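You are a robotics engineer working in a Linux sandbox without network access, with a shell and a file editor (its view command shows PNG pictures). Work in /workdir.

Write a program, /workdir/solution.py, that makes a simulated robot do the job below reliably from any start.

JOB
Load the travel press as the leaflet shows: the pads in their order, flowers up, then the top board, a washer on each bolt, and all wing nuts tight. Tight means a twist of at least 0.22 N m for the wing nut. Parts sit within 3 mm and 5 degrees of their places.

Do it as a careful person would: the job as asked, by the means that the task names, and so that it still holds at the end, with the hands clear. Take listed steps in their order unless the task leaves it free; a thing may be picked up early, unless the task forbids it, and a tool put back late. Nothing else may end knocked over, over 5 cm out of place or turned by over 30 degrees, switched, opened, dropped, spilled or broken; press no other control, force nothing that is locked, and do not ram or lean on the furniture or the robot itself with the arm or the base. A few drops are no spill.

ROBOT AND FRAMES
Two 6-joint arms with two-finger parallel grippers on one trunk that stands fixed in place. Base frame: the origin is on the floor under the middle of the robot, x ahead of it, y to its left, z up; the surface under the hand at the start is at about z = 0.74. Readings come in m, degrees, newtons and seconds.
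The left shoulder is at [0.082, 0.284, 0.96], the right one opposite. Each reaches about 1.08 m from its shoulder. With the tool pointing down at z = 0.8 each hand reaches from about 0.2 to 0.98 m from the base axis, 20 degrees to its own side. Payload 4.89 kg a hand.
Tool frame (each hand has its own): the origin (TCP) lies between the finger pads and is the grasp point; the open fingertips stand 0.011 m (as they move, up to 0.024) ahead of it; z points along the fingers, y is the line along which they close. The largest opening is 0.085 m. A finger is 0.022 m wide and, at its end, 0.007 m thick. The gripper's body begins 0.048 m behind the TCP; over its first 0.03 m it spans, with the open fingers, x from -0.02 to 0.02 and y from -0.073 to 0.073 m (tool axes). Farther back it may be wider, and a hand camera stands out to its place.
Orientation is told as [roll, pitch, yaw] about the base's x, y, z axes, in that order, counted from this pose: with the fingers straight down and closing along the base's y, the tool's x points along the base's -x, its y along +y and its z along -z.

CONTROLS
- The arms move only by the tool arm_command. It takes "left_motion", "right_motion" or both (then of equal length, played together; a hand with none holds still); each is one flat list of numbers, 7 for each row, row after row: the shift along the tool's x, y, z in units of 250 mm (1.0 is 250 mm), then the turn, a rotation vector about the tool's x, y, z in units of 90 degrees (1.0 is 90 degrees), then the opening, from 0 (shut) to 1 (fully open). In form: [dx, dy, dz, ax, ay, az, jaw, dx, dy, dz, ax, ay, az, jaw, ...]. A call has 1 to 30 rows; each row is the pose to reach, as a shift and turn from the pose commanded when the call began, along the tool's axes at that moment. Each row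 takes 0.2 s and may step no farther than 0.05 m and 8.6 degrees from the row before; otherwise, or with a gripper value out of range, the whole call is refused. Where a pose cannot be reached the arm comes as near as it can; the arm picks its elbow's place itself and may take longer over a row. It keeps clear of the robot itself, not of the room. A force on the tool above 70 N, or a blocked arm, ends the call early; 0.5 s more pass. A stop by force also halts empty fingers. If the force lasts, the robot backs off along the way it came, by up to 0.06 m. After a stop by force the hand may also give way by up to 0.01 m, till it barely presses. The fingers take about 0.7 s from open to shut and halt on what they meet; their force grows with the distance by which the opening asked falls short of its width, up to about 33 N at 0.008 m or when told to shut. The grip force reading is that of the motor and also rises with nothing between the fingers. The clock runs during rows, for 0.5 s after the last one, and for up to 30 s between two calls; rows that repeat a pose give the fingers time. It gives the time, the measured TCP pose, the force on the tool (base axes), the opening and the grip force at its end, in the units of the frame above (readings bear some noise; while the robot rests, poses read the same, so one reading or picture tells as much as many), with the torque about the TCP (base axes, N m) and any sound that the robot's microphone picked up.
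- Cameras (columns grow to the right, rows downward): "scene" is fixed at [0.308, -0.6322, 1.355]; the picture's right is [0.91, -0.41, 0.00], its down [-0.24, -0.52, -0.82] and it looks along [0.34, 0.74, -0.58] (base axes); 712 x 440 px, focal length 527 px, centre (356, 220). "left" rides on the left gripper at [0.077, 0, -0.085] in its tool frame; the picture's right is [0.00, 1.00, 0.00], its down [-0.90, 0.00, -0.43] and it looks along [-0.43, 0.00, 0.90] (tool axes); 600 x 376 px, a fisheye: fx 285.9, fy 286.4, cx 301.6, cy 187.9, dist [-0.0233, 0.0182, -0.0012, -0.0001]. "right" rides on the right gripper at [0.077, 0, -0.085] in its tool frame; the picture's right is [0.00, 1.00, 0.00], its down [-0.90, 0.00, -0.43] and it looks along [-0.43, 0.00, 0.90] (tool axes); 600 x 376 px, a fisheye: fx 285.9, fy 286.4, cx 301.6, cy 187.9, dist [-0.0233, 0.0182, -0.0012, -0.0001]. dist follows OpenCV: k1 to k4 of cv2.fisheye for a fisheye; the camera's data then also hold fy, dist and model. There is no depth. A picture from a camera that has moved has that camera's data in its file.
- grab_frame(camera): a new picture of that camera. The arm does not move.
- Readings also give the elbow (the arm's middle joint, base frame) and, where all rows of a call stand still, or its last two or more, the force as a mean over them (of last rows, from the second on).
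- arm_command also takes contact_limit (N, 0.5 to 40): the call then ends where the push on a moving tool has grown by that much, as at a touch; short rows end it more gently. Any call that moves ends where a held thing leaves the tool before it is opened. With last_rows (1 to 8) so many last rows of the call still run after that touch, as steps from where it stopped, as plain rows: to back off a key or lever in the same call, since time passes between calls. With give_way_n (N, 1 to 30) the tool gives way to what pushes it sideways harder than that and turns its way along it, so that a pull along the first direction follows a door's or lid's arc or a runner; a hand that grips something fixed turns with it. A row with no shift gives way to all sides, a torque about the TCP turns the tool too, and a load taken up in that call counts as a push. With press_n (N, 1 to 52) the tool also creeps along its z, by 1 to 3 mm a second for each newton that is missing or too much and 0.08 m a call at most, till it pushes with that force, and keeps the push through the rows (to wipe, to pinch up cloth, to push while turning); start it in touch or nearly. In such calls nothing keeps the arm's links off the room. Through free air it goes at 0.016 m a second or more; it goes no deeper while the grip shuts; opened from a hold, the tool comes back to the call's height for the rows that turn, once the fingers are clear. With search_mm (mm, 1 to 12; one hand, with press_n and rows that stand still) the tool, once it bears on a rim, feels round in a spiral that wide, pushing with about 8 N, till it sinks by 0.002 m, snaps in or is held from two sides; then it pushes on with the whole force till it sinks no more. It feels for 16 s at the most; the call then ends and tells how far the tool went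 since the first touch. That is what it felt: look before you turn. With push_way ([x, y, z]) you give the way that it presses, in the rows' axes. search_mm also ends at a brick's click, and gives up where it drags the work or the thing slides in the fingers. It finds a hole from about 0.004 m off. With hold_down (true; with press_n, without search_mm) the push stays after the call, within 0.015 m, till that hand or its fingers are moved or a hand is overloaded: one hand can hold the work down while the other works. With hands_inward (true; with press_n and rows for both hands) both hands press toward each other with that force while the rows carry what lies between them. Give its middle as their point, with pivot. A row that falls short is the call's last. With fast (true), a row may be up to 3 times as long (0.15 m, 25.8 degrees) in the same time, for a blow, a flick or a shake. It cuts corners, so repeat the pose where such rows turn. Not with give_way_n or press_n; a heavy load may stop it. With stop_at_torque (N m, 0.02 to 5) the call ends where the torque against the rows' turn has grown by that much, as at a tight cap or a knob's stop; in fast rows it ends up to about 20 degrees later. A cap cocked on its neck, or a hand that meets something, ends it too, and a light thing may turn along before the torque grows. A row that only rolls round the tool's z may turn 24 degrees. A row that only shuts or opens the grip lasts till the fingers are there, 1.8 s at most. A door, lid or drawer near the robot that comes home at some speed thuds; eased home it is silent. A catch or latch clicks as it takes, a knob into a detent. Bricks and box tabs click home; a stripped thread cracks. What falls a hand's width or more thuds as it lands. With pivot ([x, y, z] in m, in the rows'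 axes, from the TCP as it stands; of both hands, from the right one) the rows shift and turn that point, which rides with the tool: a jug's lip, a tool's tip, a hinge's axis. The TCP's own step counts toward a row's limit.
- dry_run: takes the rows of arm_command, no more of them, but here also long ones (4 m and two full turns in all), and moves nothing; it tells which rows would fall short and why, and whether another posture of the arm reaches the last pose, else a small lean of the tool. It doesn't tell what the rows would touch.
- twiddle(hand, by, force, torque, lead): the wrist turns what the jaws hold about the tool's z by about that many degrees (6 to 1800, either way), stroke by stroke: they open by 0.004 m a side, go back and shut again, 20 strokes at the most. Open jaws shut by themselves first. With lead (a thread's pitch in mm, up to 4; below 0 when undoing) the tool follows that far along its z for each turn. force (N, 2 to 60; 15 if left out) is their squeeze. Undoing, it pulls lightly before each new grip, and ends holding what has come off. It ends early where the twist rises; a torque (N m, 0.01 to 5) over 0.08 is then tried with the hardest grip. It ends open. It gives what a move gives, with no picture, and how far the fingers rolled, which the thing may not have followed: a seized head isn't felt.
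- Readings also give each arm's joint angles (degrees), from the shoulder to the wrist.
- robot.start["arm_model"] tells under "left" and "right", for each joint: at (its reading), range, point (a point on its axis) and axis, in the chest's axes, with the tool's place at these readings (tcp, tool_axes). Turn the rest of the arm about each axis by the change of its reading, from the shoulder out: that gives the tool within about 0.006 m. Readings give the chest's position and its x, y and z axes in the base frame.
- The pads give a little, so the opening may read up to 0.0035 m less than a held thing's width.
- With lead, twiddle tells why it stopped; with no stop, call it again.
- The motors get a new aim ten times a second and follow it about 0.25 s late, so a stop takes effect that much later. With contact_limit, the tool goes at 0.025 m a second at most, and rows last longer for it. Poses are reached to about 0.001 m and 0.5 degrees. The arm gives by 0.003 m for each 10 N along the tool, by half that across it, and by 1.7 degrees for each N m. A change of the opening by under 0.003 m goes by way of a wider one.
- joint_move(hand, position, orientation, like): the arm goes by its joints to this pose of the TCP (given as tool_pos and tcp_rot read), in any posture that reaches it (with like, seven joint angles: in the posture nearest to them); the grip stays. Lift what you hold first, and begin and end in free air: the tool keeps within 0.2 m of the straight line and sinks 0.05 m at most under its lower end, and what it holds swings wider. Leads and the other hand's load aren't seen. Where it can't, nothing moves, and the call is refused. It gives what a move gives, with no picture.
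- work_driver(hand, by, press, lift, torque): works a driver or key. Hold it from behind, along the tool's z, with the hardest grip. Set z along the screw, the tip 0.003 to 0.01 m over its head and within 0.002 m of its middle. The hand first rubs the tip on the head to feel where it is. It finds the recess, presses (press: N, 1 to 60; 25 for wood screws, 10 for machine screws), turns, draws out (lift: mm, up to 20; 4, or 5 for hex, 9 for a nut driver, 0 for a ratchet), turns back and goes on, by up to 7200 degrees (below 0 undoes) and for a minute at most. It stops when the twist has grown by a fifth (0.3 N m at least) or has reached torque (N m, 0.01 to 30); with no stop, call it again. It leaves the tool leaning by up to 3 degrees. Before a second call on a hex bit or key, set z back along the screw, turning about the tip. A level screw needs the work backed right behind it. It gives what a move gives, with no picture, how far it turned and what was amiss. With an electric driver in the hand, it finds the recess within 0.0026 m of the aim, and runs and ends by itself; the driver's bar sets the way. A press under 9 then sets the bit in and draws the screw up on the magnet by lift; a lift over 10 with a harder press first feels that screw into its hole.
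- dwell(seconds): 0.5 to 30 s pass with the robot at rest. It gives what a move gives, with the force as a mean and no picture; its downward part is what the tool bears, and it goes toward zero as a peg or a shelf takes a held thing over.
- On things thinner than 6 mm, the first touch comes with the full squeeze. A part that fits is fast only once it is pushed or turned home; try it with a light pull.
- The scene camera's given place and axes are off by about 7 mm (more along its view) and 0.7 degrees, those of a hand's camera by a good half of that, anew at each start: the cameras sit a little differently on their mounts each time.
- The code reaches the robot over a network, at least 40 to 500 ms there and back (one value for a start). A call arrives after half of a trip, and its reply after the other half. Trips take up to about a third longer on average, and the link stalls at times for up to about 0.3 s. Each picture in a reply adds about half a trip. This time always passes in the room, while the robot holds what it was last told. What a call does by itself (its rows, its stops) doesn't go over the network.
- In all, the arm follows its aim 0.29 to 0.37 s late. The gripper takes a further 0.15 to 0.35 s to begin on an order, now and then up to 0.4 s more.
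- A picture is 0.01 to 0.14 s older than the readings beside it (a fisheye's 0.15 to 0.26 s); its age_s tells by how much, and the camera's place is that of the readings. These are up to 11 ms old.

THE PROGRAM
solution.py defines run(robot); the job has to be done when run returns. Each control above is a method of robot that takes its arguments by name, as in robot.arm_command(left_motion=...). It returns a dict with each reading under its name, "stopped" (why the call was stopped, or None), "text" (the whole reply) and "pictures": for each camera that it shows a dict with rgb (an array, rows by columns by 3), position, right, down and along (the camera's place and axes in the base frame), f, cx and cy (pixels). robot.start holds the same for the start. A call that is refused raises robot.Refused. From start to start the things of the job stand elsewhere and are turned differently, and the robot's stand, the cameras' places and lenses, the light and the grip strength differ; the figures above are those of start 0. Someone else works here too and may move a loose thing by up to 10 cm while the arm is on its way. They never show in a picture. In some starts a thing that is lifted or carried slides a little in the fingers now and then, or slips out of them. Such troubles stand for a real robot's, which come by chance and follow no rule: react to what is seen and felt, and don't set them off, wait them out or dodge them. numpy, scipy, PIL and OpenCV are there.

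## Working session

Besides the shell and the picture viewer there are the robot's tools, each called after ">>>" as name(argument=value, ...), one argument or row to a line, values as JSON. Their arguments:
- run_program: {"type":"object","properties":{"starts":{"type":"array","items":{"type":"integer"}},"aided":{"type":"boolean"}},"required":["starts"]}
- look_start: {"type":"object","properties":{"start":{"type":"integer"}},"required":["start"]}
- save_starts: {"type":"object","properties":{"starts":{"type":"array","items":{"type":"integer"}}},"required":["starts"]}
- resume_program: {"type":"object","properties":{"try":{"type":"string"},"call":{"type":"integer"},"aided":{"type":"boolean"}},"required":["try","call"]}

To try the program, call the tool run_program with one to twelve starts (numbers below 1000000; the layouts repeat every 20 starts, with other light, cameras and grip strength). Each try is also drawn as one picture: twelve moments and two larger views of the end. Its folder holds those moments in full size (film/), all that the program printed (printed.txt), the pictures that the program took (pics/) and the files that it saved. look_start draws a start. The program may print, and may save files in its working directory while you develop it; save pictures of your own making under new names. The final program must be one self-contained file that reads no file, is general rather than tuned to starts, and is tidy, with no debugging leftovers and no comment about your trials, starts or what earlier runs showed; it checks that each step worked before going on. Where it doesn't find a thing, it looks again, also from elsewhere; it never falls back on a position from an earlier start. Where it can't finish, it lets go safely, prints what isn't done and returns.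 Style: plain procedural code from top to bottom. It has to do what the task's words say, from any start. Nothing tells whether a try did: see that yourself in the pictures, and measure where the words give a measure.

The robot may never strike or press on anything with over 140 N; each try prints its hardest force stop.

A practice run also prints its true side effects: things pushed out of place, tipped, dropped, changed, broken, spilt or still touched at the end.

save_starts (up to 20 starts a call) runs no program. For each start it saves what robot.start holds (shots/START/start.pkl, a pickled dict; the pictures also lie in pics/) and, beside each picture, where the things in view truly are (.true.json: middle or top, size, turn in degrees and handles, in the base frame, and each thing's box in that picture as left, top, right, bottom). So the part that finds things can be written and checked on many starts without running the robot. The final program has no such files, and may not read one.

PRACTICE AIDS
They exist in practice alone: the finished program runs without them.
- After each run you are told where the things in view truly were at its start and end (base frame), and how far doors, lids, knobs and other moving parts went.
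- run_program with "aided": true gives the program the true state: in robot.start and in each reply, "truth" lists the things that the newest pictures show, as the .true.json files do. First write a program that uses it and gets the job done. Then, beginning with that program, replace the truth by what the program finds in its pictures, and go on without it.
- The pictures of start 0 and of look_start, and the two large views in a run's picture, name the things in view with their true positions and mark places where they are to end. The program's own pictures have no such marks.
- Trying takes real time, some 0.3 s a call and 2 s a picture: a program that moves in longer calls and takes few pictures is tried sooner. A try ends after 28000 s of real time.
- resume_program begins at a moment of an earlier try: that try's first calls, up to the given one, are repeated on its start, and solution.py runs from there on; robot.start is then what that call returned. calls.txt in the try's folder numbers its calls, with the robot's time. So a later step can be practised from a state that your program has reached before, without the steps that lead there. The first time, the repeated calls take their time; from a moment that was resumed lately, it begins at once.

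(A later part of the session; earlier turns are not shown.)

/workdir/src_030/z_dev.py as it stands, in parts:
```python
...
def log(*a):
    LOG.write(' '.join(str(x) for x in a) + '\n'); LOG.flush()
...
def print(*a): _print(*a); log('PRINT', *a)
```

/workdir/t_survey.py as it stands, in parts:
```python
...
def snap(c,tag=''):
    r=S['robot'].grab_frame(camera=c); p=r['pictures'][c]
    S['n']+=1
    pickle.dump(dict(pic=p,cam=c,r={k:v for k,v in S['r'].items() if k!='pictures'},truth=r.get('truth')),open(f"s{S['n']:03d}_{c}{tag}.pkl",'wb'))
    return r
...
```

```bash
cd /workdir && grep -A60 "start_nut (-1, -1) - the fingers met" runs/030_start115/log.txt | grep -v "overview\|PIC\|look_round" | cut -c1-230 | head -30; echo; grep -B22 -A50 "missed the part" runs/030_start112/log.txt | grep -v "overview\|PIC\|look_round" | cut -c1-230 | head -50
```

```text
PRINT start_nut (-1, -1) - the fingers met something on the way down
739 1190.9 let_go r [677.1,-10.1,883.7] [-0.2,0.1,-115.2] [0.2,0.4,-0.2] T -0.02 o 29.7 0.1  
740 1195.5 withdraw/travel/steer r [461.1,-520.1,998.3] [-0.2,0.1,0.2] [-0.1,0.0,-0.5] T -0.01 o 85.2 0.1  
742 1199.1 start_nut/take_nut/locate_part/search_metal/locate_bolts/locate_press/look_near/look/travel/steer l [551.7,119.4,868.5] [0.1,14.5,-1.7] [-0.1,0.5,0.7] T 0.03 o 85.2 0.0  
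   = see_press True [0.5021, 0.1195, -1.6652] 0.6s
   = note_metal None [[], [[0.6743, -0.0028, 0.753], [0.2965, 0.1572, 0.753]]] 6.2s
   = see_nut [0.5278, [[0.6765, -0.0095, 0.7496], [-1.2, 0.6, 170.3]]]  13.5s
aside right [[0.6813, -0.0105, 0.767], [180.0, 0.0, 170.3]] [[0.5278, -0.0201, 0.776], [180.0, 0.0, 170.3]]
800 1276.3 start_nut/take_nut/stand_nut/put_aside/pick_up/come_down/travel/steer r [681.7,-9.3,790.5] [0.1,0.2,-9.5] [0.8,-0.3,-1.0] T 0.0 o 49.4 0.2  
801 1277.2 start_nut/take_nut/stand_nut/put_aside/pick_up/come_down/centre r [681.2,-10.3,790.7] [0.1,0.2,-9.5] [-0.4,-1.7,1.3] T 0.01 o 49.4 0.1  
802 1279.3 start_nut/take_nut/stand_nut/put_aside/pick_up/come_down/sink r [679.9,-11.1,766.3] [0.1,0.2,-9.5] [-0.8,0.0,1.3] T 0.02 o 49.4 0.0  
803 1280.2 start_nut/take_nut/stand_nut/put_aside/pick_up/come_down/centre r [679.8,-11.0,766.4] [0.1,0.2,-9.5] [-0.4,-1.2,0.0] T 0.0 o 49.4 0.0  
804 1281.1 start_nut/take_nut/stand_nut/put_aside/pick_up/come_down/centre r [681.7,-10.2,767.5] [0.1,0.2,-9.5] [0.5,0.0,0.1] T -0.02 o 49.4 0.0  
805 1282.5 start_nut/take_nut/stand_nut/put_aside/pick_up/grasp r [681.9,-10.3,767.5] [0.1,0.2,-9.5] [0.5,0.2,0.2] T -0.02 o 38.7 22.5  | wing[677,-9,750]80,1
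806 1284.0 start_nut/take_nut/stand_nut/put_aside/pick_up r [682.1,-9.2,797.8] [0.1,0.2,-9.5] [0.7,0.9,-0.9] T 0.01 o 38.7 21.5  | wing[677,-8,781]80,1
807 1287.9 start_nut/take_nut/stand_nut/put_aside/travel/steer r [527.9,-19.5,795.9] [0.1,0.2,-9.5] [0.4,-0.3,-0.1] T 0.0 o 38.7 21.7  | wing[523,-19,779]80,1
808 1291.1 start_nut/take_nut/stand_nut/put_aside/sink r [527.0,-20.0,776.4] [0.1,0.2,-9.5] [0.4,-0.3,0.5] T 0.01 o 38.7 21.7 >> TOUCH | wing[522,-19,759]80,1
809 1292.6 start_nut/take_nut/stand_nut/put_aside/release r [527.0,-20.0,776.4] [0.1,0.2,-9.5] [-0.5,-0.7,1.2] T 0.01 o 54.7 0.1  | wing[522,-19,759]80,0
810 1294.3 start_nut/take_nut/stand_nut/put_aside r [527.2,-19.0,817.1] [0.1,0.2,-9.5] [-0.3,-1.2,-0.1] T -0.01 o 54.7 0.2  
   = see_nut [0.6606, [[0.5221, -0.0193, 0.7586], [-0.2, -0.4, 170.5]]]  7.2s
824 1317.4 start_nut/take_nut/pick_up/come_down/travel/steer r [522.2,-18.8,801.0] [-0.1,0.2,-9.3] [-0.5,0.2,0.6] T 0.02 o 49.5 0.0  
825 1319.4 start_nut/take_nut/pick_up/come_down/sink r [521.4,-18.3,777.7] [-0.1,0.2,-9.3] [0.1,-0.7,0.0] T -0.02 o 49.5 0.0  
826 1320.3 start_nut/take_nut/pick_up/come_down/centre r [522.2,-18.8,778.0] [-0.1,0.2,-9.3] [-0.9,0.2,-0.1] T 0.03 o 49.5 0.1  

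393 585.0 lay_washer/locate_bolts/locate_press/look_near/look/travel/steer r [555.2,119.6,868.8] [-0.5,13.7,0.0] [-0.7,-0.5,-0.6] T 0.02 o 85.0 0.1  
   = see_press True [0.5025, 0.1194, 0.0284] 0.6s
washer on 0.9263705015182495
   = see_press True [0.5023, 0.1196, -0.0911] 0.5s
396 588.6  r [555.1,119.7,868.9] [-0.5,13.6,0.0] [0.2,0.0,-0.4] T 0.02 o 85.0 0.1  
STEP 12 start_nut ((1, 1),) call 396
   = see_nut [0.6102, [[0.5342, -0.3254, 0.7469], [85.2, 73.7, -8.5]]]  13.9s
aside right [[0.5339, -0.3295, 0.7654], [-180.0, 15.0, -93.5]] [[0.5352, -0.0322, 0.7663], [180.0, -65.0, 135.0]]
411 620.7 start_nut/take_nut/stand_nut/put_aside/pick_up/come_down/travel/steer r [533.6,-330.2,791.0] [-0.1,-14.5,86.5] [0.4,0.1,-0.3] T 0.0 o 49.2 0.1  
412 622.7 start_nut/take_nut/stand_nut/put_aside/pick_up/come_down/sink r [533.4,-330.6,771.7] [-0.1,-14.5,86.4] [0.5,0.9,0.2] T 0.01 o 49.2 0.1  
413 623.6 start_nut/take_nut/stand_nut/put_aside/pick_up/come_down/centre r [534.2,-330.0,771.6] [-0.1,-14.5,86.5] [0.5,0.1,-0.1] T 0.01 o 49.2 0.1  
414 625.8 start_nut/take_nut/stand_nut/put_aside/pick_up/come_down/sink r [534.7,-328.5,763.3] [-0.1,-14.5,86.5] [0.3,0.7,0.5] T 0.01 o 49.2 0.0  
415 627.7 start_nut/take_nut/stand_nut/put_aside/pick_up/grasp r [534.5,-329.0,765.8] [0.0,-14.3,86.4] [0.6,0.2,0.0] T 0.04 o 0.1 35.6 >> stopped in row 1 (right hand): the held thing left the tool; the commanded pose is now the m
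416 628.7 start_nut/take_nut/stand_nut/put_aside/pick_up/grasp r [534.6,-329.3,765.7] [-0.3,-15.0,86.4] [-2.9,0.0,12.1] T 0.02 o 0.1 35.4  
417 630.5 start_nut/take_nut/stand_nut/put_aside/pick_up/grasp/release r [534.7,-329.4,766.2] [-0.2,-15.0,86.4] [0.3,0.2,1.0] T -0.02 o 9.8 0.1  
PRINT start_nut (1, 1) - the fingers missed the part
418 632.6 let_go r [536.6,-329.5,884.4] [-0.2,-15.0,86.4] [-0.7,-0.1,-0.1] T 0.0 o 9.8 0.0  
419 636.5 withdraw/travel/steer r [459.6,-520.5,998.8] [0.0,0.0,0.2] [0.1,-0.4,0.0] T 0.01 o 85.2 0.1  
421 640.2 start_nut/take_nut/locate_part/search_metal/locate_bolts/locate_press/look_near/look/travel/steer l [554.1,118.8,867.9] [0.3,14.1,-0.1] [-0.1,0.0,0.5] T 0.02 o 85.2 0.0  
   = see_press True [0.5022, 0.1198, 0.1378] 0.5s
   = note_metal None [[], [[0.343, 0.0203, 0.753], [0.501, -0.2356, 0.753], [0.5714, -0.3092, 0.753], [0.3421, 0.1071, 0.753]]] 5.7s
   = see_nut [0.4962, [[0.3441, 0.022, 0.7584], [1.1, -0.2, 68.3]]]  13.2s
469 712.5 start_nut/take_nut/pick_up/come_down/travel/steer r [344.5,23.4,801.4] [-0.1,-0.1,68.2] [0.1,-1.0,0.3] T 0.0 o 49.1 0.0  
470 713.5 start_nut/take_nut/pick_up/come_down/centre r [343.2,21.9,801.9] [-0.1,-0.1,68.2] [0.9,-0.4,-0.3] T 0.04 o 49.1 0.1  
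471 715.6 start_nut/take_nut/pick_up/come_down/sink r [343.2,21.6,776.8] [-0.1,-0.1,68.2] [-0.1,0.3,-0.7] T -0.02 o 49.1 0.1  
472 716.5 start_nut/take_nut/pick_up/come_down/centre r [344.6,21.0,778.0] [-0.1,-0.1,68.2] [0.0,0.3,-0.3] T -0.02 o 49.1 0.0  
473 717.5 start_nut/take_nut/pick_up/come_down/centre r [344.1,22.1,777.9] [-0.1,-0.1,68.2] [-0.6,0.0,-0.6] T 0.0 o 49.1 0.2  
474 719.7 start_nut/take_nut/pick_up/grasp r [344.1,22.1,777.9] [-0.1,-0.1,68.2] [0.3,0.5,-0.4] T -0.01 o 38.7 43.9  | wing[344,22,759]158,1
475 721.2 start_nut/take_nut/pick_up r [344.4,22.1,807.2] [-0.1,-0.1,68.2] [0.2,0.1,-0.3] T 0.01 o 38.7 43.2  | wing[344,22,788]158,1
476 724.7 start_nut/feel_bolt/hover/travel/make_room/steer l [460.2,518.7,999.5] [0.1,0.2,-0.2] [-0.7,0.5,-0.9] T -0.01 o 85.2 0.1  
477 729.2 start_nut/feel_bolt/hover/travel/steer r [556.3,168.5,854.8] [0.0,0.1,-179.8] [0.0,0.3,-0.1] T -0.03 o 38.7 43.7  | wing[556,169,836]-90,1
478 730.2 start_nut/feel_bolt/hover/centre r [555.8,167.2,855.0] [0.0,0.1,-179.9] [0.2,-0.4,-0.4] T 0.0 o 38.7 43.8  | wing[556,167,836]-90,1
479 731.9 start_nut/feel_bolt/hover/sink r [555.2,167.1,839.4] [0.0,0.1,-179.9] [-0.2,-0.1,-1.0] T -0.03 o 38.7 43.3  | wing[555,167,821]-90,1
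480 734.4 start_nut/feel_bolt/sink r [555.4,166.3,833.6] [0.0,0.1,-179.9] [-0.3,-0.8,1.2] T 0.04 o 38.7 43.2 >> TOUCH | wing[556,166,815]-90,1
481 735.5 start_nut/feel_bolt/picture r [555.1,167.2,833.6] [0.0,0.1,-179.9] [0.1,-0.2,0.8] T 0.02 o 38.7 43.4  | wing[555,167,815]-90,1
in hand 0.41 [0.0003 0.     0.    ] -0.0003 0 [ 0.0001 -0.      0.0189]
483 737.3 start_nut/feel_bolt/hop r [555.0,174.0,836.7] [0.0,0.1,-179.9] [1.3,-0.1,-0.2] T 0.0 o 38.7 43.4  | wing[555,174,818]-90,1
   = feel_bolt [0.556, 0.174, 0.8336]  0.2s
484 739.3 start_nut/seat/sink r [556.1,174.0,832.0] [0.3,0.1,-179.9] [0.8,-0.9,0.2] T -0.02 o 38.7 43.3 >> TOUCH | green[502,121,766]-88,0 top[503,119,799]-90,0 washe[557,66,794]-90,0 wing[556,174,813]-90,0
485 742.0 start_nut r [556.4,173.5,831.6] [0.2,0.0,50.3] [2.0,1.1,0.3] T 0.07 o 38.7 43.6  | yello[502,122,770]-91,0 washe[557,173,794]-88,0 washe[556,65,794]-90,0 wing[556,173,813]140,0
486 744.8 start_nut r [556.3,173.4,831.3] [0.2,0.0,-79.8] [1.0,-2.5,-0.9] T 0.01 o 38.7 43.5  | wing[556,174,813]10,0
487 749.7 start_nut/take_anew r [555.8,174.2,831.2] [-0.1,-0.2,100.1] [0.1,0.0,-0.2] T 0.01 o 38.7 43.7  
```

```bash
cd /workdir && cat > back.py <<'E'
# for each tightening: angle turned, last torques, nut yaw rel. top at the stop, and how much it went back until next grasp / end
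import sys,glob,re,numpy as np
for f in sorted(sum((glob.glob(f'runs/{a}*/log.txt') for a in sys.argv[1:]),[])):
    base=None;step=0;nuts={};T=[];ev=[];open_={}
    for l in open(f):
        if l.startswith('STEP'): step=int(l.split()[1])
        for n,p,y in sorted(re.findall(r'(wing|base)(\[[-\d,]+\])(-?\d+)',l)):
            p=np.array(eval(p))
            if n=='base': base=(p,int(y))
            elif step>=12 and base and 803<p[2]<810:
                a=np.radians(-(base[1]+90)); d=p-base[0]; nuts[(int(np.sign(d[0]*np.cos(a)-d[1]*np.sin(a))),int(np.sign(d[0]*np.sin(a)+d[1]*np.cos(a))))]=int(y)
        if step==16 and 'turn_nut' in l: T.append(re.search(r' T (\S+)',l)[1].replace('0.','.'))
        if step==16 and '/grasp' in l: snap={c:nuts[c]-base[1] for c in nuts}
        if l.startswith('turned'):
            c=eval(l[7:l.index(')')+1])
            if c in open_: open_[c][3]=(snap[c]-open_[c][2]+180)%360-180
            e=[float(l.split()[-1]),T[-2:],nuts[c]-base[1],None]; ev.append(e); open_[c]=e; T=[]
    for c,e in open_.items(): e[3]=(nuts[c]-base[1]-e[2]+180)%360-180
    print(f.split('/')[1][9:],*[f"{e[0]:.0f}/{','.join(e[1])}/{e[3]:+d}" for e in ev])
E
python back.py 030
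```

```text
102 329/.43,.29/+148 512/.36,.38/+0 489/.34,.38/+0 518/.39,.35/+0 47/.36,.36/+0 13/.36,.41/-1 20/.36,.38/+1 6/.35,.49/+0 7/.35,.4/+0 5/.31,.46/+1 11/.4,.44/+0
103 628/.25,.59/+66 510/.39,.38/+2 507/.41,.4/+1 501/.36,.4/+1 3/.32,.61/-1 11/.33,.39/-1 9/.31,.43/-1 5/.38,.37/+0
106 612/.33,.48/+34 528/.36,.43/+1 506/.35,.4/+0 492/.33,.4/-1 3/.31,.42/-1 15/.37,.38/+0 12/.38,.41/+1 14/.34,.43/+0
107 564/.3,.49/+95 512/.33,.4/+0 487/.37,.35/+0 530/.4,.59/-2 42/.38,.41/+0 14/.37,.38/+0 24/.37,.4/+1 4/.25,.51/-1 11/.38,.39/+0 6/.42,.39/-1 7/.35,.39/-1
108 606/.41,.38/+106 616/.41,.38/+7 463/.36,.36/+1 469/.34,.63/+0 33/.35,.4/+0 4/.37,.58/+1 18/.34,.38/+0 5/.53,.71/+0 4/.29,.43/+0 4/.33,.43/+1 6/.37,.39/+0
110 538/.27,.5/+33 529/.37,.44/-1 486/.38,.37/-1 504/.33,.39/+0 11/.36,.38/+0 5/.41,.48/+0 20/.34,.42/+0 7/.37,.36/+0 6/.35,.38/+0 4/.31,.44/-1 6/.35,.42/+0
111 562/.46,.59/-140 618/.29,.48/+109 489/.31,.44/+0 542/.35,.41/+0 168/.34,.38/-1 23/.37,.44/+1 5/.31,.46/+0 6/.32,.4/-1 7/.38,.43/+0 7/.38,.43/+0
112 633/.27,.46/+127 523/.35,.46/+5 491/.36,.36/+0 507/.38,.36/+0 25/.34,.41/-1 5/.34,.39/+0 21/.34,.43/+0 5/.35,.39/+1 7/.38,.36/+1 4/.3,.42/+0 7/.28,.45/-1
113
114 545/.42,.53/-174 627/.37,.6/+132 493/.36,.36/+1 539/.36,.45/+0 146/.39,.36/+0 38/.38,.42/+1 18/.36,.41/+0 5/.33,.44/+0 11/.36,.38/+0 5/.3,.44/+0 7/.38,.42/+0
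115 559/.31,.42/-152 625/.36,.48/+64 486/.32,.41/-1 530/.44,.43/+0 171/.37,.44/+0 8/.41,.53/+1 24/.42,.65/+0 6/.35,.43/-1 9/.33,.42/+0 6/.41,.38/+0 5/.35,.44/+0
118 563/.3,.43/+89 523/.36,.44/+1 517/.39,.54/-1 547/.28,.45/+0 44/.37,.38/+1 8/.38,.35/+0 7/.38,.4/-1 5/.34,.44/-1 8/.38,.42/+0
```

View /workdir/runs/030_start102/film.png

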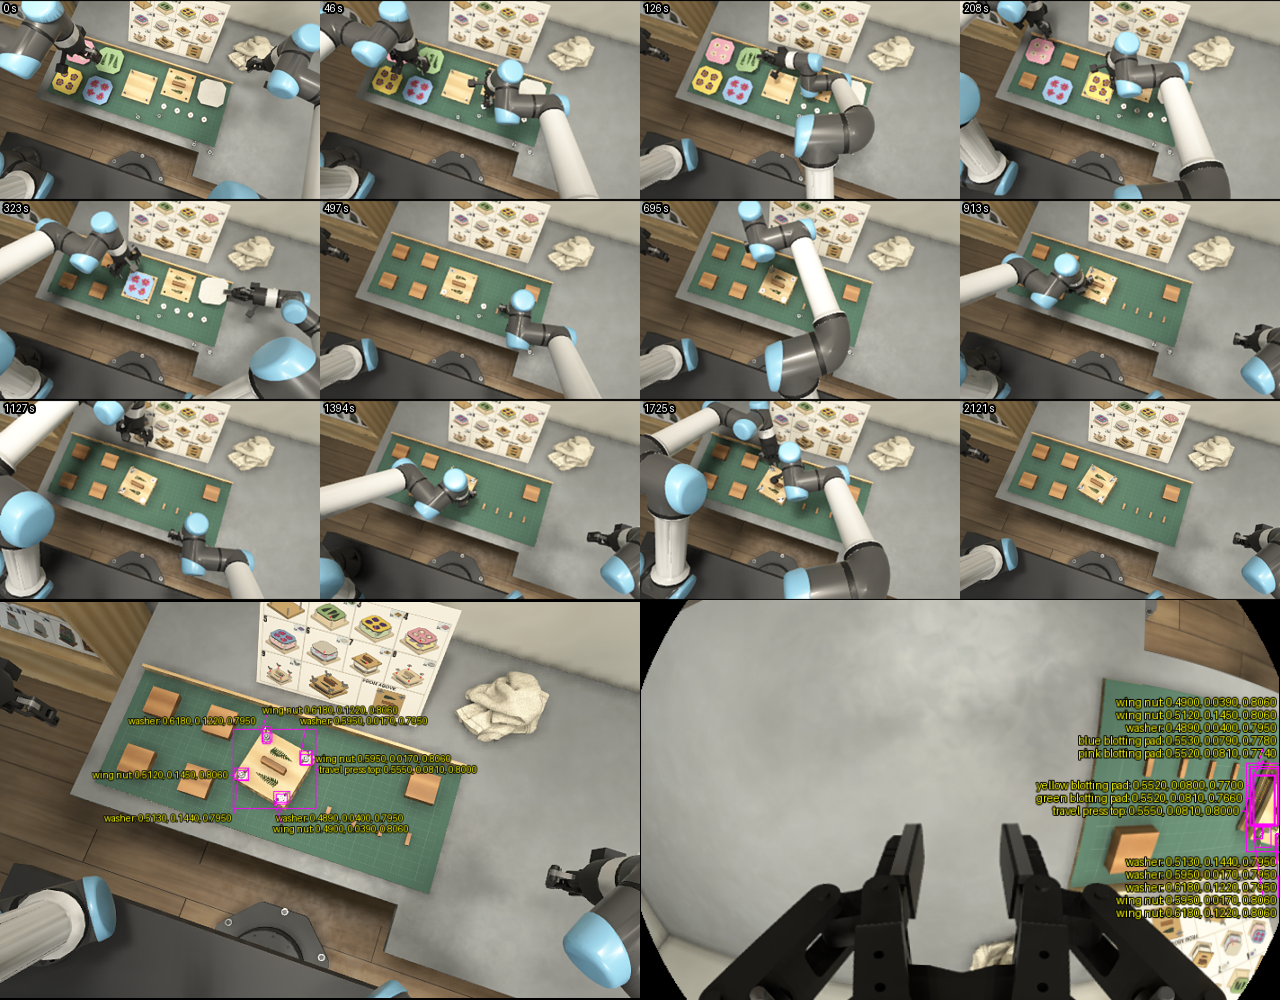

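```bash
cd /workdir && ls runs/030_start102/film runs/030_start102 | grep -v pkl | head -60; cat > drift.py <<'E'
import sys,glob,re,numpy as np
for f in sorted(sum((glob.glob(f'runs/{a}*/log.txt') for a in sys.argv[1:]),[])):
    b0=b=None;out=[]
    for l in open(f):
        for p,y in re.findall(r'base(\[[-\d,]+\])(-?\d+)',l):
            b=np.array([*eval(p)[:2],int(y)]); b0=b if b0 is None else b0
        if b is not None and (l.startswith('turned') or l.startswith('STEP') and int(l.split()[1])in(12,13,14,15,16)): out.append(('| ' if l.startswith('STEP 16') else '')+','.join(map(str,b-b0)))
    print(f.split('/')[1][9:],*out)
E
python drift.py 030
```

```text
runs/030_start102:
calls.txt
film
film.png
log.txt
pics
printed.txt
solution.py
step01.st
step02.st
step03.st
step04.st
step05.st
step06.st
step07.st
step08.st
step09.st
step10.st
step11.st
step12.st
step13.st
step14.st
step15.st
step16.st
step17.st
step18.st

runs/030_start102/film:
00_0s.png
01_46s.png
02_126s.png
03_208s.png
04_323s.png
05_497s.png
06_695s.png
07_913s.png
08_1127s.png
09_1394s.png
10_1725s.png
11_2121s.png
102 0,0,0 -2,5,-5 -4,5,-6 -6,5,-8 | -7,4,-8 -5,11,-15 0,12,-12 -2,11,-11 -2,11,-12 0,11,-11 0,11,-11 0,11,-11 -1,12,-12 1,11,-11 2,11,-11 2,10,-12
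103 0,0,0 1,0,0 -8,2,1 -8,2,2 | -7,2,2 -6,6,-2 -4,10,1 -3,10,0 -4,11,0 -3,10,-1 -3,10,-1 -3,10,-1 -3,10,-1
106 0,0,0 -2,3,-2 -2,2,-3 -1,2,-3 | -1,1,-4 0,2,-5 2,4,-4 -1,3,-5 -2,3,-6 -1,3,-6 -1,3,-6 -1,3,-6 -2,3,-7
107 0,0,0 0,0,0 0,1,0 1,0,0 | 1,0,0 1,1,-2 2,2,-1 3,2,-1 2,1,-2 3,1,-2 4,1,-1 4,1,-1 4,1,-3 5,1,-2 6,0,-3 5,0,-3
108 0,0,0 0,0,0 -1,0,0 1,-1,0 | 2,-1,-2 3,1,-4 4,3,-6 4,3,-4 5,2,-7 9,1,-5 9,2,-5 9,2,-5 8,1,-6 11,1,-5 11,1,-4 10,2,-5
110 0,0,0 0,2,-1 0,3,-2 1,2,-1 | -1,2,-2 1,2,-3 1,0,-4 1,1,-4 0,1,-4 2,1,-4 2,0,-4 0,1,-5 0,1,-5 1,1,-5 2,1,-6 1,0,-5
111 0,0,0 0,0,-1 -2,-1,-1 -1,-1,-1 | -4,-2,-2 -5,-1,-4 -4,2,-5 0,11,-2 0,11,-3 1,11,-3 2,11,-2 2,10,-3 2,11,-4 3,10,-3 4,10,-3
112 0,0,0 -1,0,-1 -1,1,-2 -1,-1,-2 | -1,-1,-2 1,2,-6 5,6,-2 5,7,-3 5,7,-3 7,7,-4 8,7,-4 7,6,-3 7,6,-3 8,7,-3 9,6,-3 9,7,-4
113 0,0,0 1,0,-1 0,-1,0 0,-1,0 | 0,-1,0
114 -1,-1,0 -1,-2,0 -2,-1,0 0,-1,0 | -2,-1,-1 -1,-2,-4 2,0,-4 3,7,-2 2,8,-5 5,7,-4 6,7,-4 6,7,-4 4,8,-5 5,8,-4 7,7,-4 7,6,-4
115 0,0,0 0,1,-1 0,1,-1 0,-1,-1 | -1,-1,-3 -1,1,-4 1,1,-7 7,19,-5 7,19,-6 11,18,-5 11,18,-6 11,18,-7 11,18,-7 15,17,-6 15,18,-6 14,16,-5
118 0,0,0 -1,0,1 -1,1,0 -2,1,1 | -2,0,0 -2,2,-2 0,2,-2 -1,3,-3 -3,3,-4 1,2,-3 2,3,-2 2,3,-3 2,3,-3 3,3,-2
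```

```bash
cd /workdir && grep -n "aside\|see_nut \|PRINT" runs/030_start112/log.txt | cut -c1-250; for f in runs/02[4-9]_start*/log.txt; do grep -H -A9 "^aside" $f | grep "aside \|grasp\|sink" | cut -c6-230; done | head -90
```

```text
353:   = see_nut [0.6102, [[0.5342, -0.3254, 0.7469], [85.2, 73.7, -8.5]]]  13.9s
354:aside right [[0.5339, -0.3295, 0.7654], [-180.0, 15.0, -93.5]] [[0.5352, -0.0322, 0.7663], [180.0, -65.0, 135.0]]
355:411 620.7 start_nut/take_nut/stand_nut/put_aside/pick_up/come_down/travel/steer r [533.6,-330.2,791.0] [-0.1,-14.5,86.5] [0.4,0.1,-0.3] T 0.0 o 49.2 0.1  
356:412 622.7 start_nut/take_nut/stand_nut/put_aside/pick_up/come_down/sink r [533.4,-330.6,771.7] [-0.1,-14.5,86.4] [0.5,0.9,0.2] T 0.01 o 49.2 0.1  
357:413 623.6 start_nut/take_nut/stand_nut/put_aside/pick_up/come_down/centre r [534.2,-330.0,771.6] [-0.1,-14.5,86.5] [0.5,0.1,-0.1] T 0.01 o 49.2 0.1  
358:414 625.8 start_nut/take_nut/stand_nut/put_aside/pick_up/come_down/sink r [534.7,-328.5,763.3] [-0.1,-14.5,86.5] [0.3,0.7,0.5] T 0.01 o 49.2 0.0  
359:415 627.7 start_nut/take_nut/stand_nut/put_aside/pick_up/grasp r [534.5,-329.0,765.8] [0.0,-14.3,86.4] [0.6,0.2,0.0] T 0.04 o 0.1 35.6 >> stopped in row 1 (right hand): the held thing left the tool; the commanded pose is now the measured one | wi
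360:416 628.7 start_nut/take_nut/stand_nut/put_aside/pick_up/grasp r [534.6,-329.3,765.7] [-0.3,-15.0,86.4] [-2.9,0.0,12.1] T 0.02 o 0.1 35.4  
361:417 630.5 start_nut/take_nut/stand_nut/put_aside/pick_up/grasp/release r [534.7,-329.4,766.2] [-0.2,-15.0,86.4] [0.3,0.2,1.0] T -0.02 o 9.8 0.1  
362:PRINT start_nut (1, 1) - the fingers missed the part
391:   = see_nut [0.4962, [[0.3441, 0.022, 0.7584], [1.1, -0.2, 68.3]]]  13.2s
444:   = see_nut [0.6337, [[0.5021, -0.2382, 0.7587], [0.4, -0.4, 160.3]]]  7.5s
496:   = see_nut [0.551, [[0.5754, -0.3128, 0.7469], [-97.7, 75.5, 148.8]]]  13.9s
497:aside right [[0.5693, -0.3269, 0.765], [-180.0, 40.0, -113.2]] [[0.5415, -0.0199, 0.7737], [180.0, -51.9, 180.0]]
498:586 981.5 start_nut/take_nut/stand_nut/put_aside/pick_up/come_down/travel/steer r [568.6,-327.3,790.4] [-0.1,-39.8,66.8] [0.1,-0.6,0.0] T -0.04 o 49.2 0.1  
499:587 983.5 start_nut/take_nut/stand_nut/put_aside/pick_up/come_down/sink r [568.6,-327.2,769.0] [-0.1,-39.8,66.8] [0.3,0.3,0.4] T 0.06 o 49.2 0.1  
500:588 985.7 start_nut/take_nut/stand_nut/put_aside/pick_up/come_down/sink r [568.7,-327.2,763.1] [-0.1,-39.8,66.8] [-0.6,0.0,1.2] T -0.01 o 49.2 0.4 >> TOUCH 
501:589 987.5 start_nut/take_nut/stand_nut/put_aside/pick_up/grasp r [568.9,-327.9,765.6] [-0.1,-40.0,66.8] [-2.2,-2.4,5.6] T 0.01 o 14.2 43.7  | wing[577,-310,759]-6,96
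502:590 989.0 start_nut/take_nut/stand_nut/put_aside/pick_up r [568.7,-327.0,793.3] [-0.1,-40.0,66.8] [-0.1,-0.3,-0.4] T 0.01 o 14.2 43.7  | wing[576,-310,787]-5,96
503:591 996.0 start_nut/take_nut/stand_nut/put_aside/travel/steer r [541.8,-20.1,884.2] [0.4,51.9,0.3] [0.0,-0.2,0.7] T -0.03 o 14.2 43.8  | wing[535,-20,865]-161,5
504:592 997.7 start_nut/take_nut/stand_nut/put_aside/travel/steer r [541.8,-21.1,792.8] [0.2,51.9,0.3] [0.8,0.9,-0.4] T 0.01 o 14.2 43.4  | wing[535,-21,774]-161,5
505:593 1000.4 start_nut/take_nut/stand_nut/put_aside/sink r [541.3,-19.9,778.5] [0.2,52.0,0.2] [0.6,-0.6,0.1] T 0.0 o 14.2 43.6 >> TOUCH | wing[534,-20,760]-161,5
506:594 1001.7 start_nut/take_nut/stand_nut/put_aside/release r [541.3,-19.9,778.5] [0.2,52.0,0.3] [1.0,0.1,0.0] T 0.0 o 30.0 0.1  | wing[535,-20,759]-162,0
507:595 1003.4 start_nut/take_nut/stand_nut/put_aside r [541.0,-20.0,820.0] [0.2,51.9,0.2] [0.9,-0.7,0.2] T -0.01 o 30.0 0.0  
514:   = see_nut [0.4915, [[0.5354, -0.0199, 0.7585], [1.0, -0.4, 108.0]]]  6.5s
537:PRINT start_nut (1, -1) - it does not go over the bolt
569:   = see_nut [0.5695, [[0.5354, -0.0182, 0.7587], [0.8, -0.8, 108.7]]]  7.8s
620:   = see_nut [0.5418, [[0.343, 0.1069, 0.7588], [0.3, -0.9, 161.1]]]  14.1s
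024_start49/log.txt:aside right [[0.6393, -0.319, 0.774], [180.0, 0.0, 140.3]] [[0.573, -0.1001, 0.783], [180.0, 0.0, 140.3]]
024_start49/log.txt-596 1071.6 start_nut/take_nut/stand_nut/put_aside/pick_up/come_down/sink r [638.6,-318.4,775.4] [0.3,0.4,-39.4] [-0.1,-0.9,0.1] T -0.02 o 29.6 0.0  
024_start49/log.txt-597 1073.4 start_nut/take_nut/stand_nut/put_aside/pick_up/come_down/sink r [638.8,-317.5,772.4] [0.3,0.4,-39.4] [-0.4,-0.6,1.5] T -0.01 o 29.6 0.0 >> TOUCH 
024_start49/log.txt-598 1075.0 start_nut/take_nut/stand_nut/put_aside/pick_up/grasp r [638.4,-317.5,773.6] [0.3,0.5,-39.4] [-0.2,0.3,3.4] T -0.01 o 9.3 27.7  | wing[633,-320,748]-39,94
024_start49/log.txt-601 1084.8 start_nut/take_nut/stand_nut/put_aside/sink r [573.2,-98.5,783.4] [0.3,0.4,-39.4] [0.6,0.9,0.1] T 0.02 o 9.3 27.4  | wing[568,-101,758]-39,94
024_start49/log.txt-603 1088.1 start_nut/take_nut/stand_nut/put_aside r [573.6,-99.6,824.0] [0.3,0.4,-39.4] [0.0,-1.0,0.3] T -0.03 o 25.7 0.1  | wing[570,-102,756]-45,90
024_start49/log.txt:aside right [[0.5671, -0.105, 0.7744], [-180.0, 15.0, -135.6]] [[0.5856, -0.0875, 0.7663], [-180.0, -65.0, -135.0]]
024_start49/log.txt-619 1111.1 start_nut/take_nut/stand_nut/put_aside/pick_up/come_down/sink r [566.5,-103.7,780.0] [0.3,-15.2,44.4] [-1.1,-0.3,-0.6] T 0.01 o 49.3 0.2  
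024_start49/log.txt-621 1114.6 start_nut/take_nut/stand_nut/put_aside/pick_up/come_down/sink r [567.7,-104.4,772.5] [0.2,-15.2,44.4] [0.0,-0.4,1.1] T -0.02 o 49.3 0.2 >> TOUCH 
024_start49/log.txt-622 1116.0 start_nut/take_nut/stand_nut/put_aside/pick_up/grasp r [567.8,-104.8,774.1] [0.5,-15.1,44.3] [1.5,-2.6,3.1] T 0.02 o 38.2 28.0  | wing[570,-103,757]-45,90
024_start49/log.txt-625 1125.7 start_nut/take_nut/stand_nut/put_aside/sink r [585.3,-85.7,768.7] [0.5,64.8,45.4] [-0.1,1.3,1.4] T 0.03 o 38.2 27.5 >> TOUCH | wing[573,-97,763]-61,10
024_start53/log.txt:aside right [[1.0068, -0.2061, 0.7675], [180.0, -40.0, -44.9]] [[0.8033, 0.0067, 0.7768], [180.0, -39.0, -45.0]]
024_start53/log.txt-551 950.9 start_nut/take_nut/stand_nut/put_aside/pick_up/come_down/sink r [1006.4,-205.8,766.6] [-0.1,39.8,135.0] [0.8,0.0,0.1] T 0.0 o 49.2 0.1  
024_start53/log.txt-553 953.9 start_nut/take_nut/stand_nut/put_aside/pick_up/grasp r [1007.1,-205.9,767.8] [-0.1,39.8,135.0] [0.3,-0.6,0.9] T 0.03 o 38.6 28.8  | wing[1013,-211,750]45,0
024_start53/log.txt-556 964.2 start_nut/take_nut/stand_nut/put_aside/sink r [803.5,7.7,777.0] [-0.2,38.9,135.0] [-0.2,0.9,0.5] T -0.01 o 38.6 28.9 >> TOUCH | wing[809,3,759]45,1
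024_start53/log.txt:aside right [[0.7326, -0.2155, 0.7658], [-180.0, 25.0, -159.9]] [[0.8083, -0.0168, 0.7673], [180.0, -65.0, 90.0]]
024_start53/log.txt-708 1258.1 start_nut/take_nut/stand_nut/put_aside/pick_up/come_down/sink r [732.3,-216.6,769.1] [0.3,-24.9,19.9] [-0.7,0.5,-0.4] T 0.02 o 49.3 0.0  
024_start53/log.txt-710 1261.2 start_nut/take_nut/stand_nut/put_aside/pick_up/come_down/sink r [733.1,-215.6,765.1] [0.3,-24.9,19.9] [0.7,0.2,0.5] T 0.01 o 49.3 0.2 >> TOUCH 
024_start53/log.txt-711 1263.4 start_nut/take_nut/stand_nut/put_aside/pick_up/grasp r [732.6,-215.5,765.7] [0.2,-24.9,20.0] [-0.5,0.5,2.5] T 0.05 o 38.3 28.4  
024_start56/log.txt:aside right [[0.6774, 0.1092, 0.776], [180.0, 0.0, -165.0]] [[0.5729, 0.0303, 0.776], [180.0, 0.0, -165.0]]
024_start56/log.txt-523 949.8 start_nut/take_nut/stand_nut/put_aside/pick_up/come_down/sink r [677.3,109.9,775.5] [0.2,-0.2,15.0] [-0.7,-0.3,-0.6] T 0.02 o 30.0 0.1  
024_start56/log.txt-524 951.2 start_nut/take_nut/stand_nut/put_aside/pick_up/grasp r [677.3,109.9,775.4] [0.2,-0.2,15.0] [0.2,-0.1,-0.4] T 0.02 o 15.4 42.9  | wing[677,110,759]15,0
024_start56/log.txt-527 960.1 start_nut/take_nut/stand_nut/put_aside/sink r [574.0,30.7,775.5] [0.0,0.0,15.0] [-0.2,0.3,0.9] T 0.0 o 15.4 42.6 >> TOUCH | wing[573,31,759]15,0
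024_start56/log.txt-529 963.6 start_nut/take_nut/stand_nut/put_aside r [574.6,30.9,815.4] [0.0,0.0,15.0] [0.3,0.1,-0.2] T -0.01 o 31.0 0.0  
024_start57/log.txt:aside right [[0.3585, -0.1838, 0.767], [180.0, 0.0, -78.7]] [[0.5732, -0.0194, 0.776], [180.0, 0.0, -78.7]]
024_start57/log.txt-569 1140.0 start_nut/take_nut/stand_nut/put_aside/pick_up/come_down/sink r [358.4,-183.1,766.8] [0.1,0.2,101.3] [0.3,-0.1,0.3] T 0.0 o 30.1 0.0  
024_start57/log.txt-570 1141.6 start_nut/take_nut/stand_nut/put_aside/pick_up/grasp r [358.3,-183.1,766.9] [0.1,0.2,101.3] [-0.1,0.8,-0.7] T -0.01 o 15.7 26.3  
024_start57/log.txt-573 1152.5 start_nut/take_nut/stand_nut/put_aside/sink r [574.2,-20.0,776.0] [0.0,0.1,101.3] [-0.8,-0.4,0.6] T 0.01 o 15.7 26.0 >> TOUCH | wing[574,-21,759]102,0
024_start57/log.txt-575 1156.1 start_nut/take_nut/stand_nut/put_aside r [573.9,-20.3,817.1] [-0.1,0.1,101.3] [-0.6,0.5,-0.1] T -0.02 o 31.5 0.1  
025_start49/log.txt:aside right [[0.6338, -0.3143, 0.7648], [180.0, -25.0, -39.5]] [[0.4275, 0.0044, 0.7738], [180.0, -25.0, -39.5]]
025_start49/log.txt-52 99.0 p_nut/put_aside/pick_up/come_down/sink r [634.2,-314.2,775.0] [0.1,25.1,140.5] [0.0,-0.6,1.6] T 0.04 o 30.4 0.0 >> TOUCH 
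026_start49/log.txt:aside right [[0.6393, -0.3189, 0.774], [180.0, 0.0, 140.4]] [[0.433, -0.0001, 0.783], [180.0, 0.0, 140.4]]
026_start49/log.txt-52 97.6 p_nut/stand_nut/put_aside/pick_up/come_down/sink r [638.8,-318.9,777.0] [-0.1,0.1,-39.6] [-0.6,-0.7,-0.1] T 0.02 o 30.5 0.0  
026_start49/log.txt-53 99.7 p_nut/stand_nut/put_aside/pick_up/come_down/sink r [638.9,-318.9,772.5] [-0.1,0.1,-39.6] [0.9,0.2,0.6] T 0.0 o 30.5 0.0 >> TOUCH 
026_start49/log.txt-54 101.3 p_nut/stand_nut/put_aside/pick_up/grasp r [639.4,-318.7,773.3] [0.0,0.1,-39.6] [0.6,1.2,2.8] T 0.02 o 9.5 27.6  | wing[634,-321,748]-39,97
026_start49/log.txt-58 116.3 p_nut/stand_nut/put_aside/sink r [432.9,0.1,782.2] [-0.1,0.1,-39.6] [0.1,0.1,0.7] T -0.01 o 9.2 27.5 >> TOUCH | wing[428,-2,757]-40,96
028_start0/log.txt:aside right [[0.6028, -0.1971, 0.7735], [-180.0, 0.0, -90.2]] [[0.6068, -0.2184, 0.781], [180.0, 0.0, 180.0]]
028_start0/log.txt-37 47.6 p_wdrop/take_washer/rack_washer/put_aside/pick_up/come_down/sink r [602.3,-197.5,777.0] [-0.1,0.0,89.8] [-0.1,0.2,0.1] T -0.02 o 35.8 0.1  
028_start0/log.txt-38 49.8 p_wdrop/take_washer/rack_washer/put_aside/pick_up/come_down/sink r [602.8,-196.9,771.7] [0.0,0.0,89.8] [-0.3,-1.2,0.8] T -0.01 o 35.8 0.1 >> TOUCH 
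028_start0/log.txt-39 51.5 p_wdrop/take_washer/rack_washer/put_aside/pick_up/grasp r [602.7,-196.7,773.0] [0.0,0.0,89.8] [-1.1,-0.7,2.6] T 0.0 o 23.9 33.0  
028_start0/log.txt-42 61.5 p_wdrop/take_washer/rack_washer/put_aside/sink r [607.0,-218.6,780.8] [0.0,-0.1,0.0] [0.7,0.2,0.4] T 0.03 o 23.9 32.8 >> TOUCH | washe[598,-218,763]-179,25
028_start0/log.txt-44 64.8 p_wdrop/take_washer/rack_washer/put_aside r [607.4,-219.2,820.9] [0.0,-0.2,0.0] [0.0,-0.4,0.1] T 0.01 o 39.6 0.1  
028_start3/log.txt:aside right [[0.5511, -0.3381, 0.7735], [180.0, 0.0, 89.6]] [[0.5569, -0.3184, 0.781], [180.0, 0.0, -180.0]]
028_start3/log.txt-100 128.0 p_wdrop/take_washer/rack_washer/put_aside/pick_up/come_down/sink r [551.4,-338.0,776.6] [-0.2,-0.2,-90.6] [-0.1,-0.4,0.3] T 0.01 o 35.9 0.1  
028_start3/log.txt-101 130.2 p_wdrop/take_washer/rack_washer/put_aside/pick_up/come_down/sink r [551.5,-338.7,771.9] [-0.1,-0.1,-90.6] [-0.7,-0.5,0.6] T 0.03 o 35.9 0.0 >> TOUCH 
028_start3/log.txt-102 131.9 p_wdrop/take_washer/rack_washer/put_aside/pick_up/grasp r [551.7,-338.6,773.1] [0.0,-0.1,-90.6] [1.0,0.2,2.8] T 0.02 o 23.9 33.8  | washe[552,-330,755]-90,25
028_start3/log.txt:aside right [[0.5456, -0.2984, 0.7735], [180.0, 0.0, -89.1]] [[0.5529, -0.3184, 0.781], [180.0, 0.0, -180.0]]
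028_start3/log.txt-147 195.4 p_wdrop/take_washer/rack_washer/put_aside/pick_up/come_down/sink r [547.4,-298.7,777.2] [0.1,0.0,90.9] [0.5,-0.3,-0.8] T -0.02 o 36.4 0.0  
028_start3/log.txt-150 199.8 p_wdrop/take_washer/rack_washer/put_aside/pick_up/come_down/sink r [546.3,-298.0,771.9] [0.1,0.0,90.9] [-0.4,-0.9,-0.9] T 0.04 o 36.4 0.2 >> TOUCH 
028_start3/log.txt-151 201.4 p_wdrop/take_washer/rack_washer/put_aside/pick_up/grasp r [545.8,-298.9,772.9] [0.1,0.1,90.9] [-0.1,0.9,2.9] T 0.01 o 24.0 33.9  | washe[546,-304,754]1,22
028_start3/log.txt:aside right [[0.557, -0.3396, 0.7735], [-180.0, 0.0, 89.2]] [[0.5569, -0.3184, 0.781], [180.0, 0.0, -180.0]]
028_start3/log.txt-194 262.8 p_wdrop/take_washer/rack_washer/put_aside/pick_up/come_down/sink r [556.3,-339.8,777.5] [-0.1,0.0,-90.8] [0.9,0.7,-0.1] T -0.02 o 36.7 0.1  
028_start3/log.txt-195 264.9 p_wdrop/take_washer/rack_washer/put_aside/pick_up/come_down/sink r [556.5,-338.6,771.7] [-0.1,0.0,-90.8] [-1.1,-0.3,-0.1] T 0.02 o 36.7 0.0 >> TOUCH 
028_start3/log.txt-196 266.4 p_wdrop/take_washer/rack_washer/put_aside/pick_up/grasp r [555.8,-338.3,773.0] [0.0,0.0,-90.8] [0.4,0.0,2.7] T -0.02 o 24.0 33.3  | washe[556,-331,755]-90,24
028_start3/log.txt-199 276.4 p_wdrop/take_washer/rack_washer/put_aside/sink r [557.2,-317.9,780.6] [0.3,0.0,-0.3] [0.0,0.6,1.2] T -0.01 o 24.0 33.6 >> TOUCH | washe[550,-318,763]0,24
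028_start44/log.txt:aside right [[0.5985, -0.1677, 0.7735], [180.0, 0.0, -0.2]] [[0.4872, -0.1698, 0.7735], [180.0, 0.0, -0.2]]
028_start44/log.txt-37 78.0 p_ndrop/take_nut/stand_nut/put_aside/pick_up/come_down/sink r [598.1,-167.8,777.6] [0.2,0.1,179.8] [-0.3,0.0,0.0] T -0.02 o 49.3 0.0  
028_start44/log.txt-38 80.5 p_ndrop/take_nut/stand_nut/put_aside/pick_up/come_down/sink r [598.2,-167.7,770.1] [0.2,0.1,179.8] [-0.2,-0.6,1.1] T 0.0 o 49.3 0.3  
028_start44/log.txt-39 82.9 p_ndrop/take_nut/stand_nut/put_aside/pick_up/grasp r [598.3,-167.5,771.5] [0.0,0.1,179.8] [-0.5,-0.6,4.7] T -0.01 o 39.3 34.2  | wing[593,-167,756]90,116
028_start44/log.txt-42 92.6 p_ndrop/take_nut/stand_nut/put_aside/sink r [487.1,-169.8,771.7] [0.0,0.1,179.8] [0.9,0.3,0.6] T -0.06 o 39.3 35.1 >> TOUCH | wing[482,-170,756]90,116
028_start44/log.txt:aside right [[0.483, -0.1696, 0.7735], [180.0, 0.0, -89.8]] [[0.4827, -0.1698, 0.7735], [180.0, 0.0, -89.8]]
028_start44/log.txt-60 132.4 p_ndrop/take_nut/stand_nut/put_aside/pick_up/come_down/sink r [483.5,-169.3,777.4] [0.1,0.1,90.3] [-1.2,-0.6,0.4] T 0.02 o 30.3 0.0  
028_start44/log.txt-61 134.7 p_ndrop/take_nut/stand_nut/put_aside/pick_up/come_down/sink r [483.4,-169.3,772.4] [0.0,0.0,90.3] [0.2,0.5,-0.2] T -0.02 o 30.3 0.0 >> TOUCH 
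028_start44/log.txt-62 136.6 p_ndrop/take_nut/stand_nut/put_aside/pick_up/grasp r [483.6,-169.2,773.0] [0.0,0.0,90.3] [0.2,0.4,2.1] T -0.01 o 19.6 35.2  | wing[486,-170,756]92,111
028_start44/log.txt-65 145.1 p_ndrop/take_nut/stand_nut/put_aside/sink r [483.2,-169.8,773.3] [0.0,0.0,90.3] [0.1,0.0,0.2] T -0.03 o 19.6 34.5 >> TOUCH 
028_start44/log.txt-67 148.9 p_ndrop/take_nut/stand_nut/put_aside r [483.3,-169.8,812.5] [0.0,0.0,90.3] [-0.3,0.4,-0.9] T -0.04 o 35.5 0.1  
028_start44/log.txt:aside right [[0.4868, -0.1707, 0.7735], [180.0, 0.0, -84.5]] [[0.4827, -0.1698, 0.7735], [180.0, 0.0, -84.5]]
028_start44/log.txt-83 182.9 p_ndrop/take_nut/stand_nut/put_aside/pick_up/come_down/sink r [487.0,-170.1,778.0] [-0.1,-0.1,95.5] [-0.6,0.5,0.3] T -0.01 o 29.7 0.0  
028_start44/log.txt-84 185.5 p_ndrop/take_nut/stand_nut/put_aside/pick_up/come_down/sink r [486.8,-170.8,772.8] [-0.1,0.0,95.5] [-0.2,0.3,0.8] T -0.01 o 29.7 0.0 >> TOUCH 
028_start44/log.txt-85 187.4 p_ndrop/take_nut/stand_nut/put_aside/pick_up/grasp r [486.6,-170.8,773.3] [-0.1,0.0,95.5] [-1.2,-0.8,1.5] T 0.06 o 19.7 34.8  | wing[489,-170,756]96,109
028_start44/log.txt-88 195.9 p_ndrop/take_nut/stand_nut/put_aside/sink r [482.6,-169.9,773.1] [-0.1,0.0,95.5] [-0.2,0.5,0.8] T 0.0 o 19.7 35.0 >> TOUCH | wing[485,-170,756]96,109
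028_start44/log.txt-90 200.0 p_ndrop/take_nut/stand_nut/put_aside r [483.1,-169.9,812.9] [-0.1,0.0,95.5] [-0.2,0.4,-0.1] T -0.02 o 35.7 0.2  
028_start44/log.txt:aside right [[0.4866, -0.1703, 0.7735], [180.0, 0.0, -79.5]] [[0.4827, -0.1698, 0.7735], [180.0, 0.0, -79.5]]
028_start44/log.txt-106 234.2 p_ndrop/take_nut/stand_nut/put_aside/pick_up/come_down/sink r [487.1,-170.3,778.0] [-0.1,0.1,100.5] [-0.1,-0.3,-0.4] T 0.01 o 30.3 0.0  
028_start44/log.txt-107 236.6 p_ndrop/take_nut/stand_nut/put_aside/pick_up/come_down/sink r [486.5,-170.0,772.3] [-0.1,0.0,100.5] [-0.5,0.5,0.7] T -0.04 o 30.3 0.6 >> TOUCH 
028_start44/log.txt-108 238.5 p_ndrop/take_nut/stand_nut/put_aside/pick_up/grasp r [486.3,-169.8,773.0] [-0.1,0.0,100.5] [-1.1,0.4,1.8] T -0.01 o 19.8 34.6  | wing[489,-170,756]101,115
028_start44/log.txt-111 247.5 p_ndrop/take_nut/stand_nut/put_aside/sink r [482.5,-169.7,773.2] [-0.1,0.0,100.5] [0.0,-0.2,-0.2] T 0.01 o 19.8 34.8 >> TOUCH | wing[485,-170,756]101,114
028_start44/log.txt-113 251.3 p_ndrop/take_nut/stand_nut/put_aside r [482.6,-169.9,812.8] [-0.1,0.0,100.5] [0.5,0.2,0.8] T -0.02 o 35.3 0.0  
028_start44/log.txt:aside right [[0.486, -0.1701, 0.7735], [-180.0, 0.0, -75.0]] [[0.4827, -0.1698, 0.7735], [-180.0, 0.0, -75.0]]
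028_start44/log.txt-129 286.4 p_ndrop/take_nut/stand_nut/put_aside/pick_up/come_down/sink r [486.3,-170.1,777.4] [0.0,0.1,105.1] [0.1,0.4,-0.4] T 0.02 o 30.6 0.0  
028_start44/log.txt-130 288.7 p_ndrop/take_nut/stand_nut/put_aside/pick_up/come_down/sink r [485.8,-169.7,772.5] [0.0,0.1,105.1] [0.4,0.7,0.5] T 0.01 o 30.6 0.1 >> TOUCH 
028_start44/log.txt-131 290.4 p_ndrop/take_nut/stand_nut/put_aside/pick_up/grasp r [485.9,-169.9,772.9] [0.0,0.1,105.1] [-0.2,-0.1,2.6] T -0.01 o 19.7 35.5  | wing[489,-171,756]112,112
028_start44/log.txt-134 299.0 p_ndrop/take_nut/stand_nut/put_aside/sink r [482.9,-169.3,773.1] [0.0,0.1,105.1] [0.0,0.1,0.7] T 0.02 o 19.7 35.2 >> TOUCH | wing[486,-170,756]113,112
028_start44/log.txt-136 302.9 p_ndrop/take_nut/stand_nut/put_aside r [482.7,-169.2,813.4] [0.0,0.1,105.1] [0.0,-0.4,-0.5] T -0.02 o 36.2 0.0  
028_start44/log.txt:aside right [[0.4791, -0.116, 0.7735], [-180.0, 0.0, 119.7]] [[0.4827, -0.0898, 0.7735], [-180.0, 0.0, 119.7]]
028_start44/log.txt-211 452.1 p_ndrop/take_nut/stand_nut/put_aside/pick_up/come_down/sink r [479.2,-116.1,777.7] [-0.1,-0.1,-60.2] [0.1,0.2,0.2] T -0.01 o 30.5 0.0  
028_start44/log.txt-212 454.4 p_ndrop/take_nut/stand_nut/put_aside/pick_up/come_down/sink r [479.5,-115.9,772.5] [-0.1,-0.1,-60.2] [-0.1,-0.7,-0.3] T -0.02 o 30.5 0.1 >> TOUCH 
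028_start44/log.txt-213 456.1 p_ndrop/take_nut/stand_nut/put_aside/pick_up/grasp r [479.7,-115.8,773.1] [0.0,0.0,-60.2] [0.8,0.3,2.2] T -0.02 o 19.6 34.7  | wing[478,-117,756]-60,109
028_start44/log.txt-216 464.7 p_ndrop/take_nut/stand_nut/put_aside/sink r [483.2,-89.4,773.2] [0.0,-0.1,-60.2] [1.0,0.3,-0.1] T -0.03 o 19.6 34.9 >> TOUCH | wing[481,-91,756]-60,108
028_start44/log.txt-218 468.8 p_ndrop/take_nut/stand_nut/put_aside r [482.7,-89.4,812.8] [0.0,-0.1,-60.2] [-0.1,0.3,0.0] T -0.03 o 35.4 0.1  | wing[474,-95,797]-60,108
```

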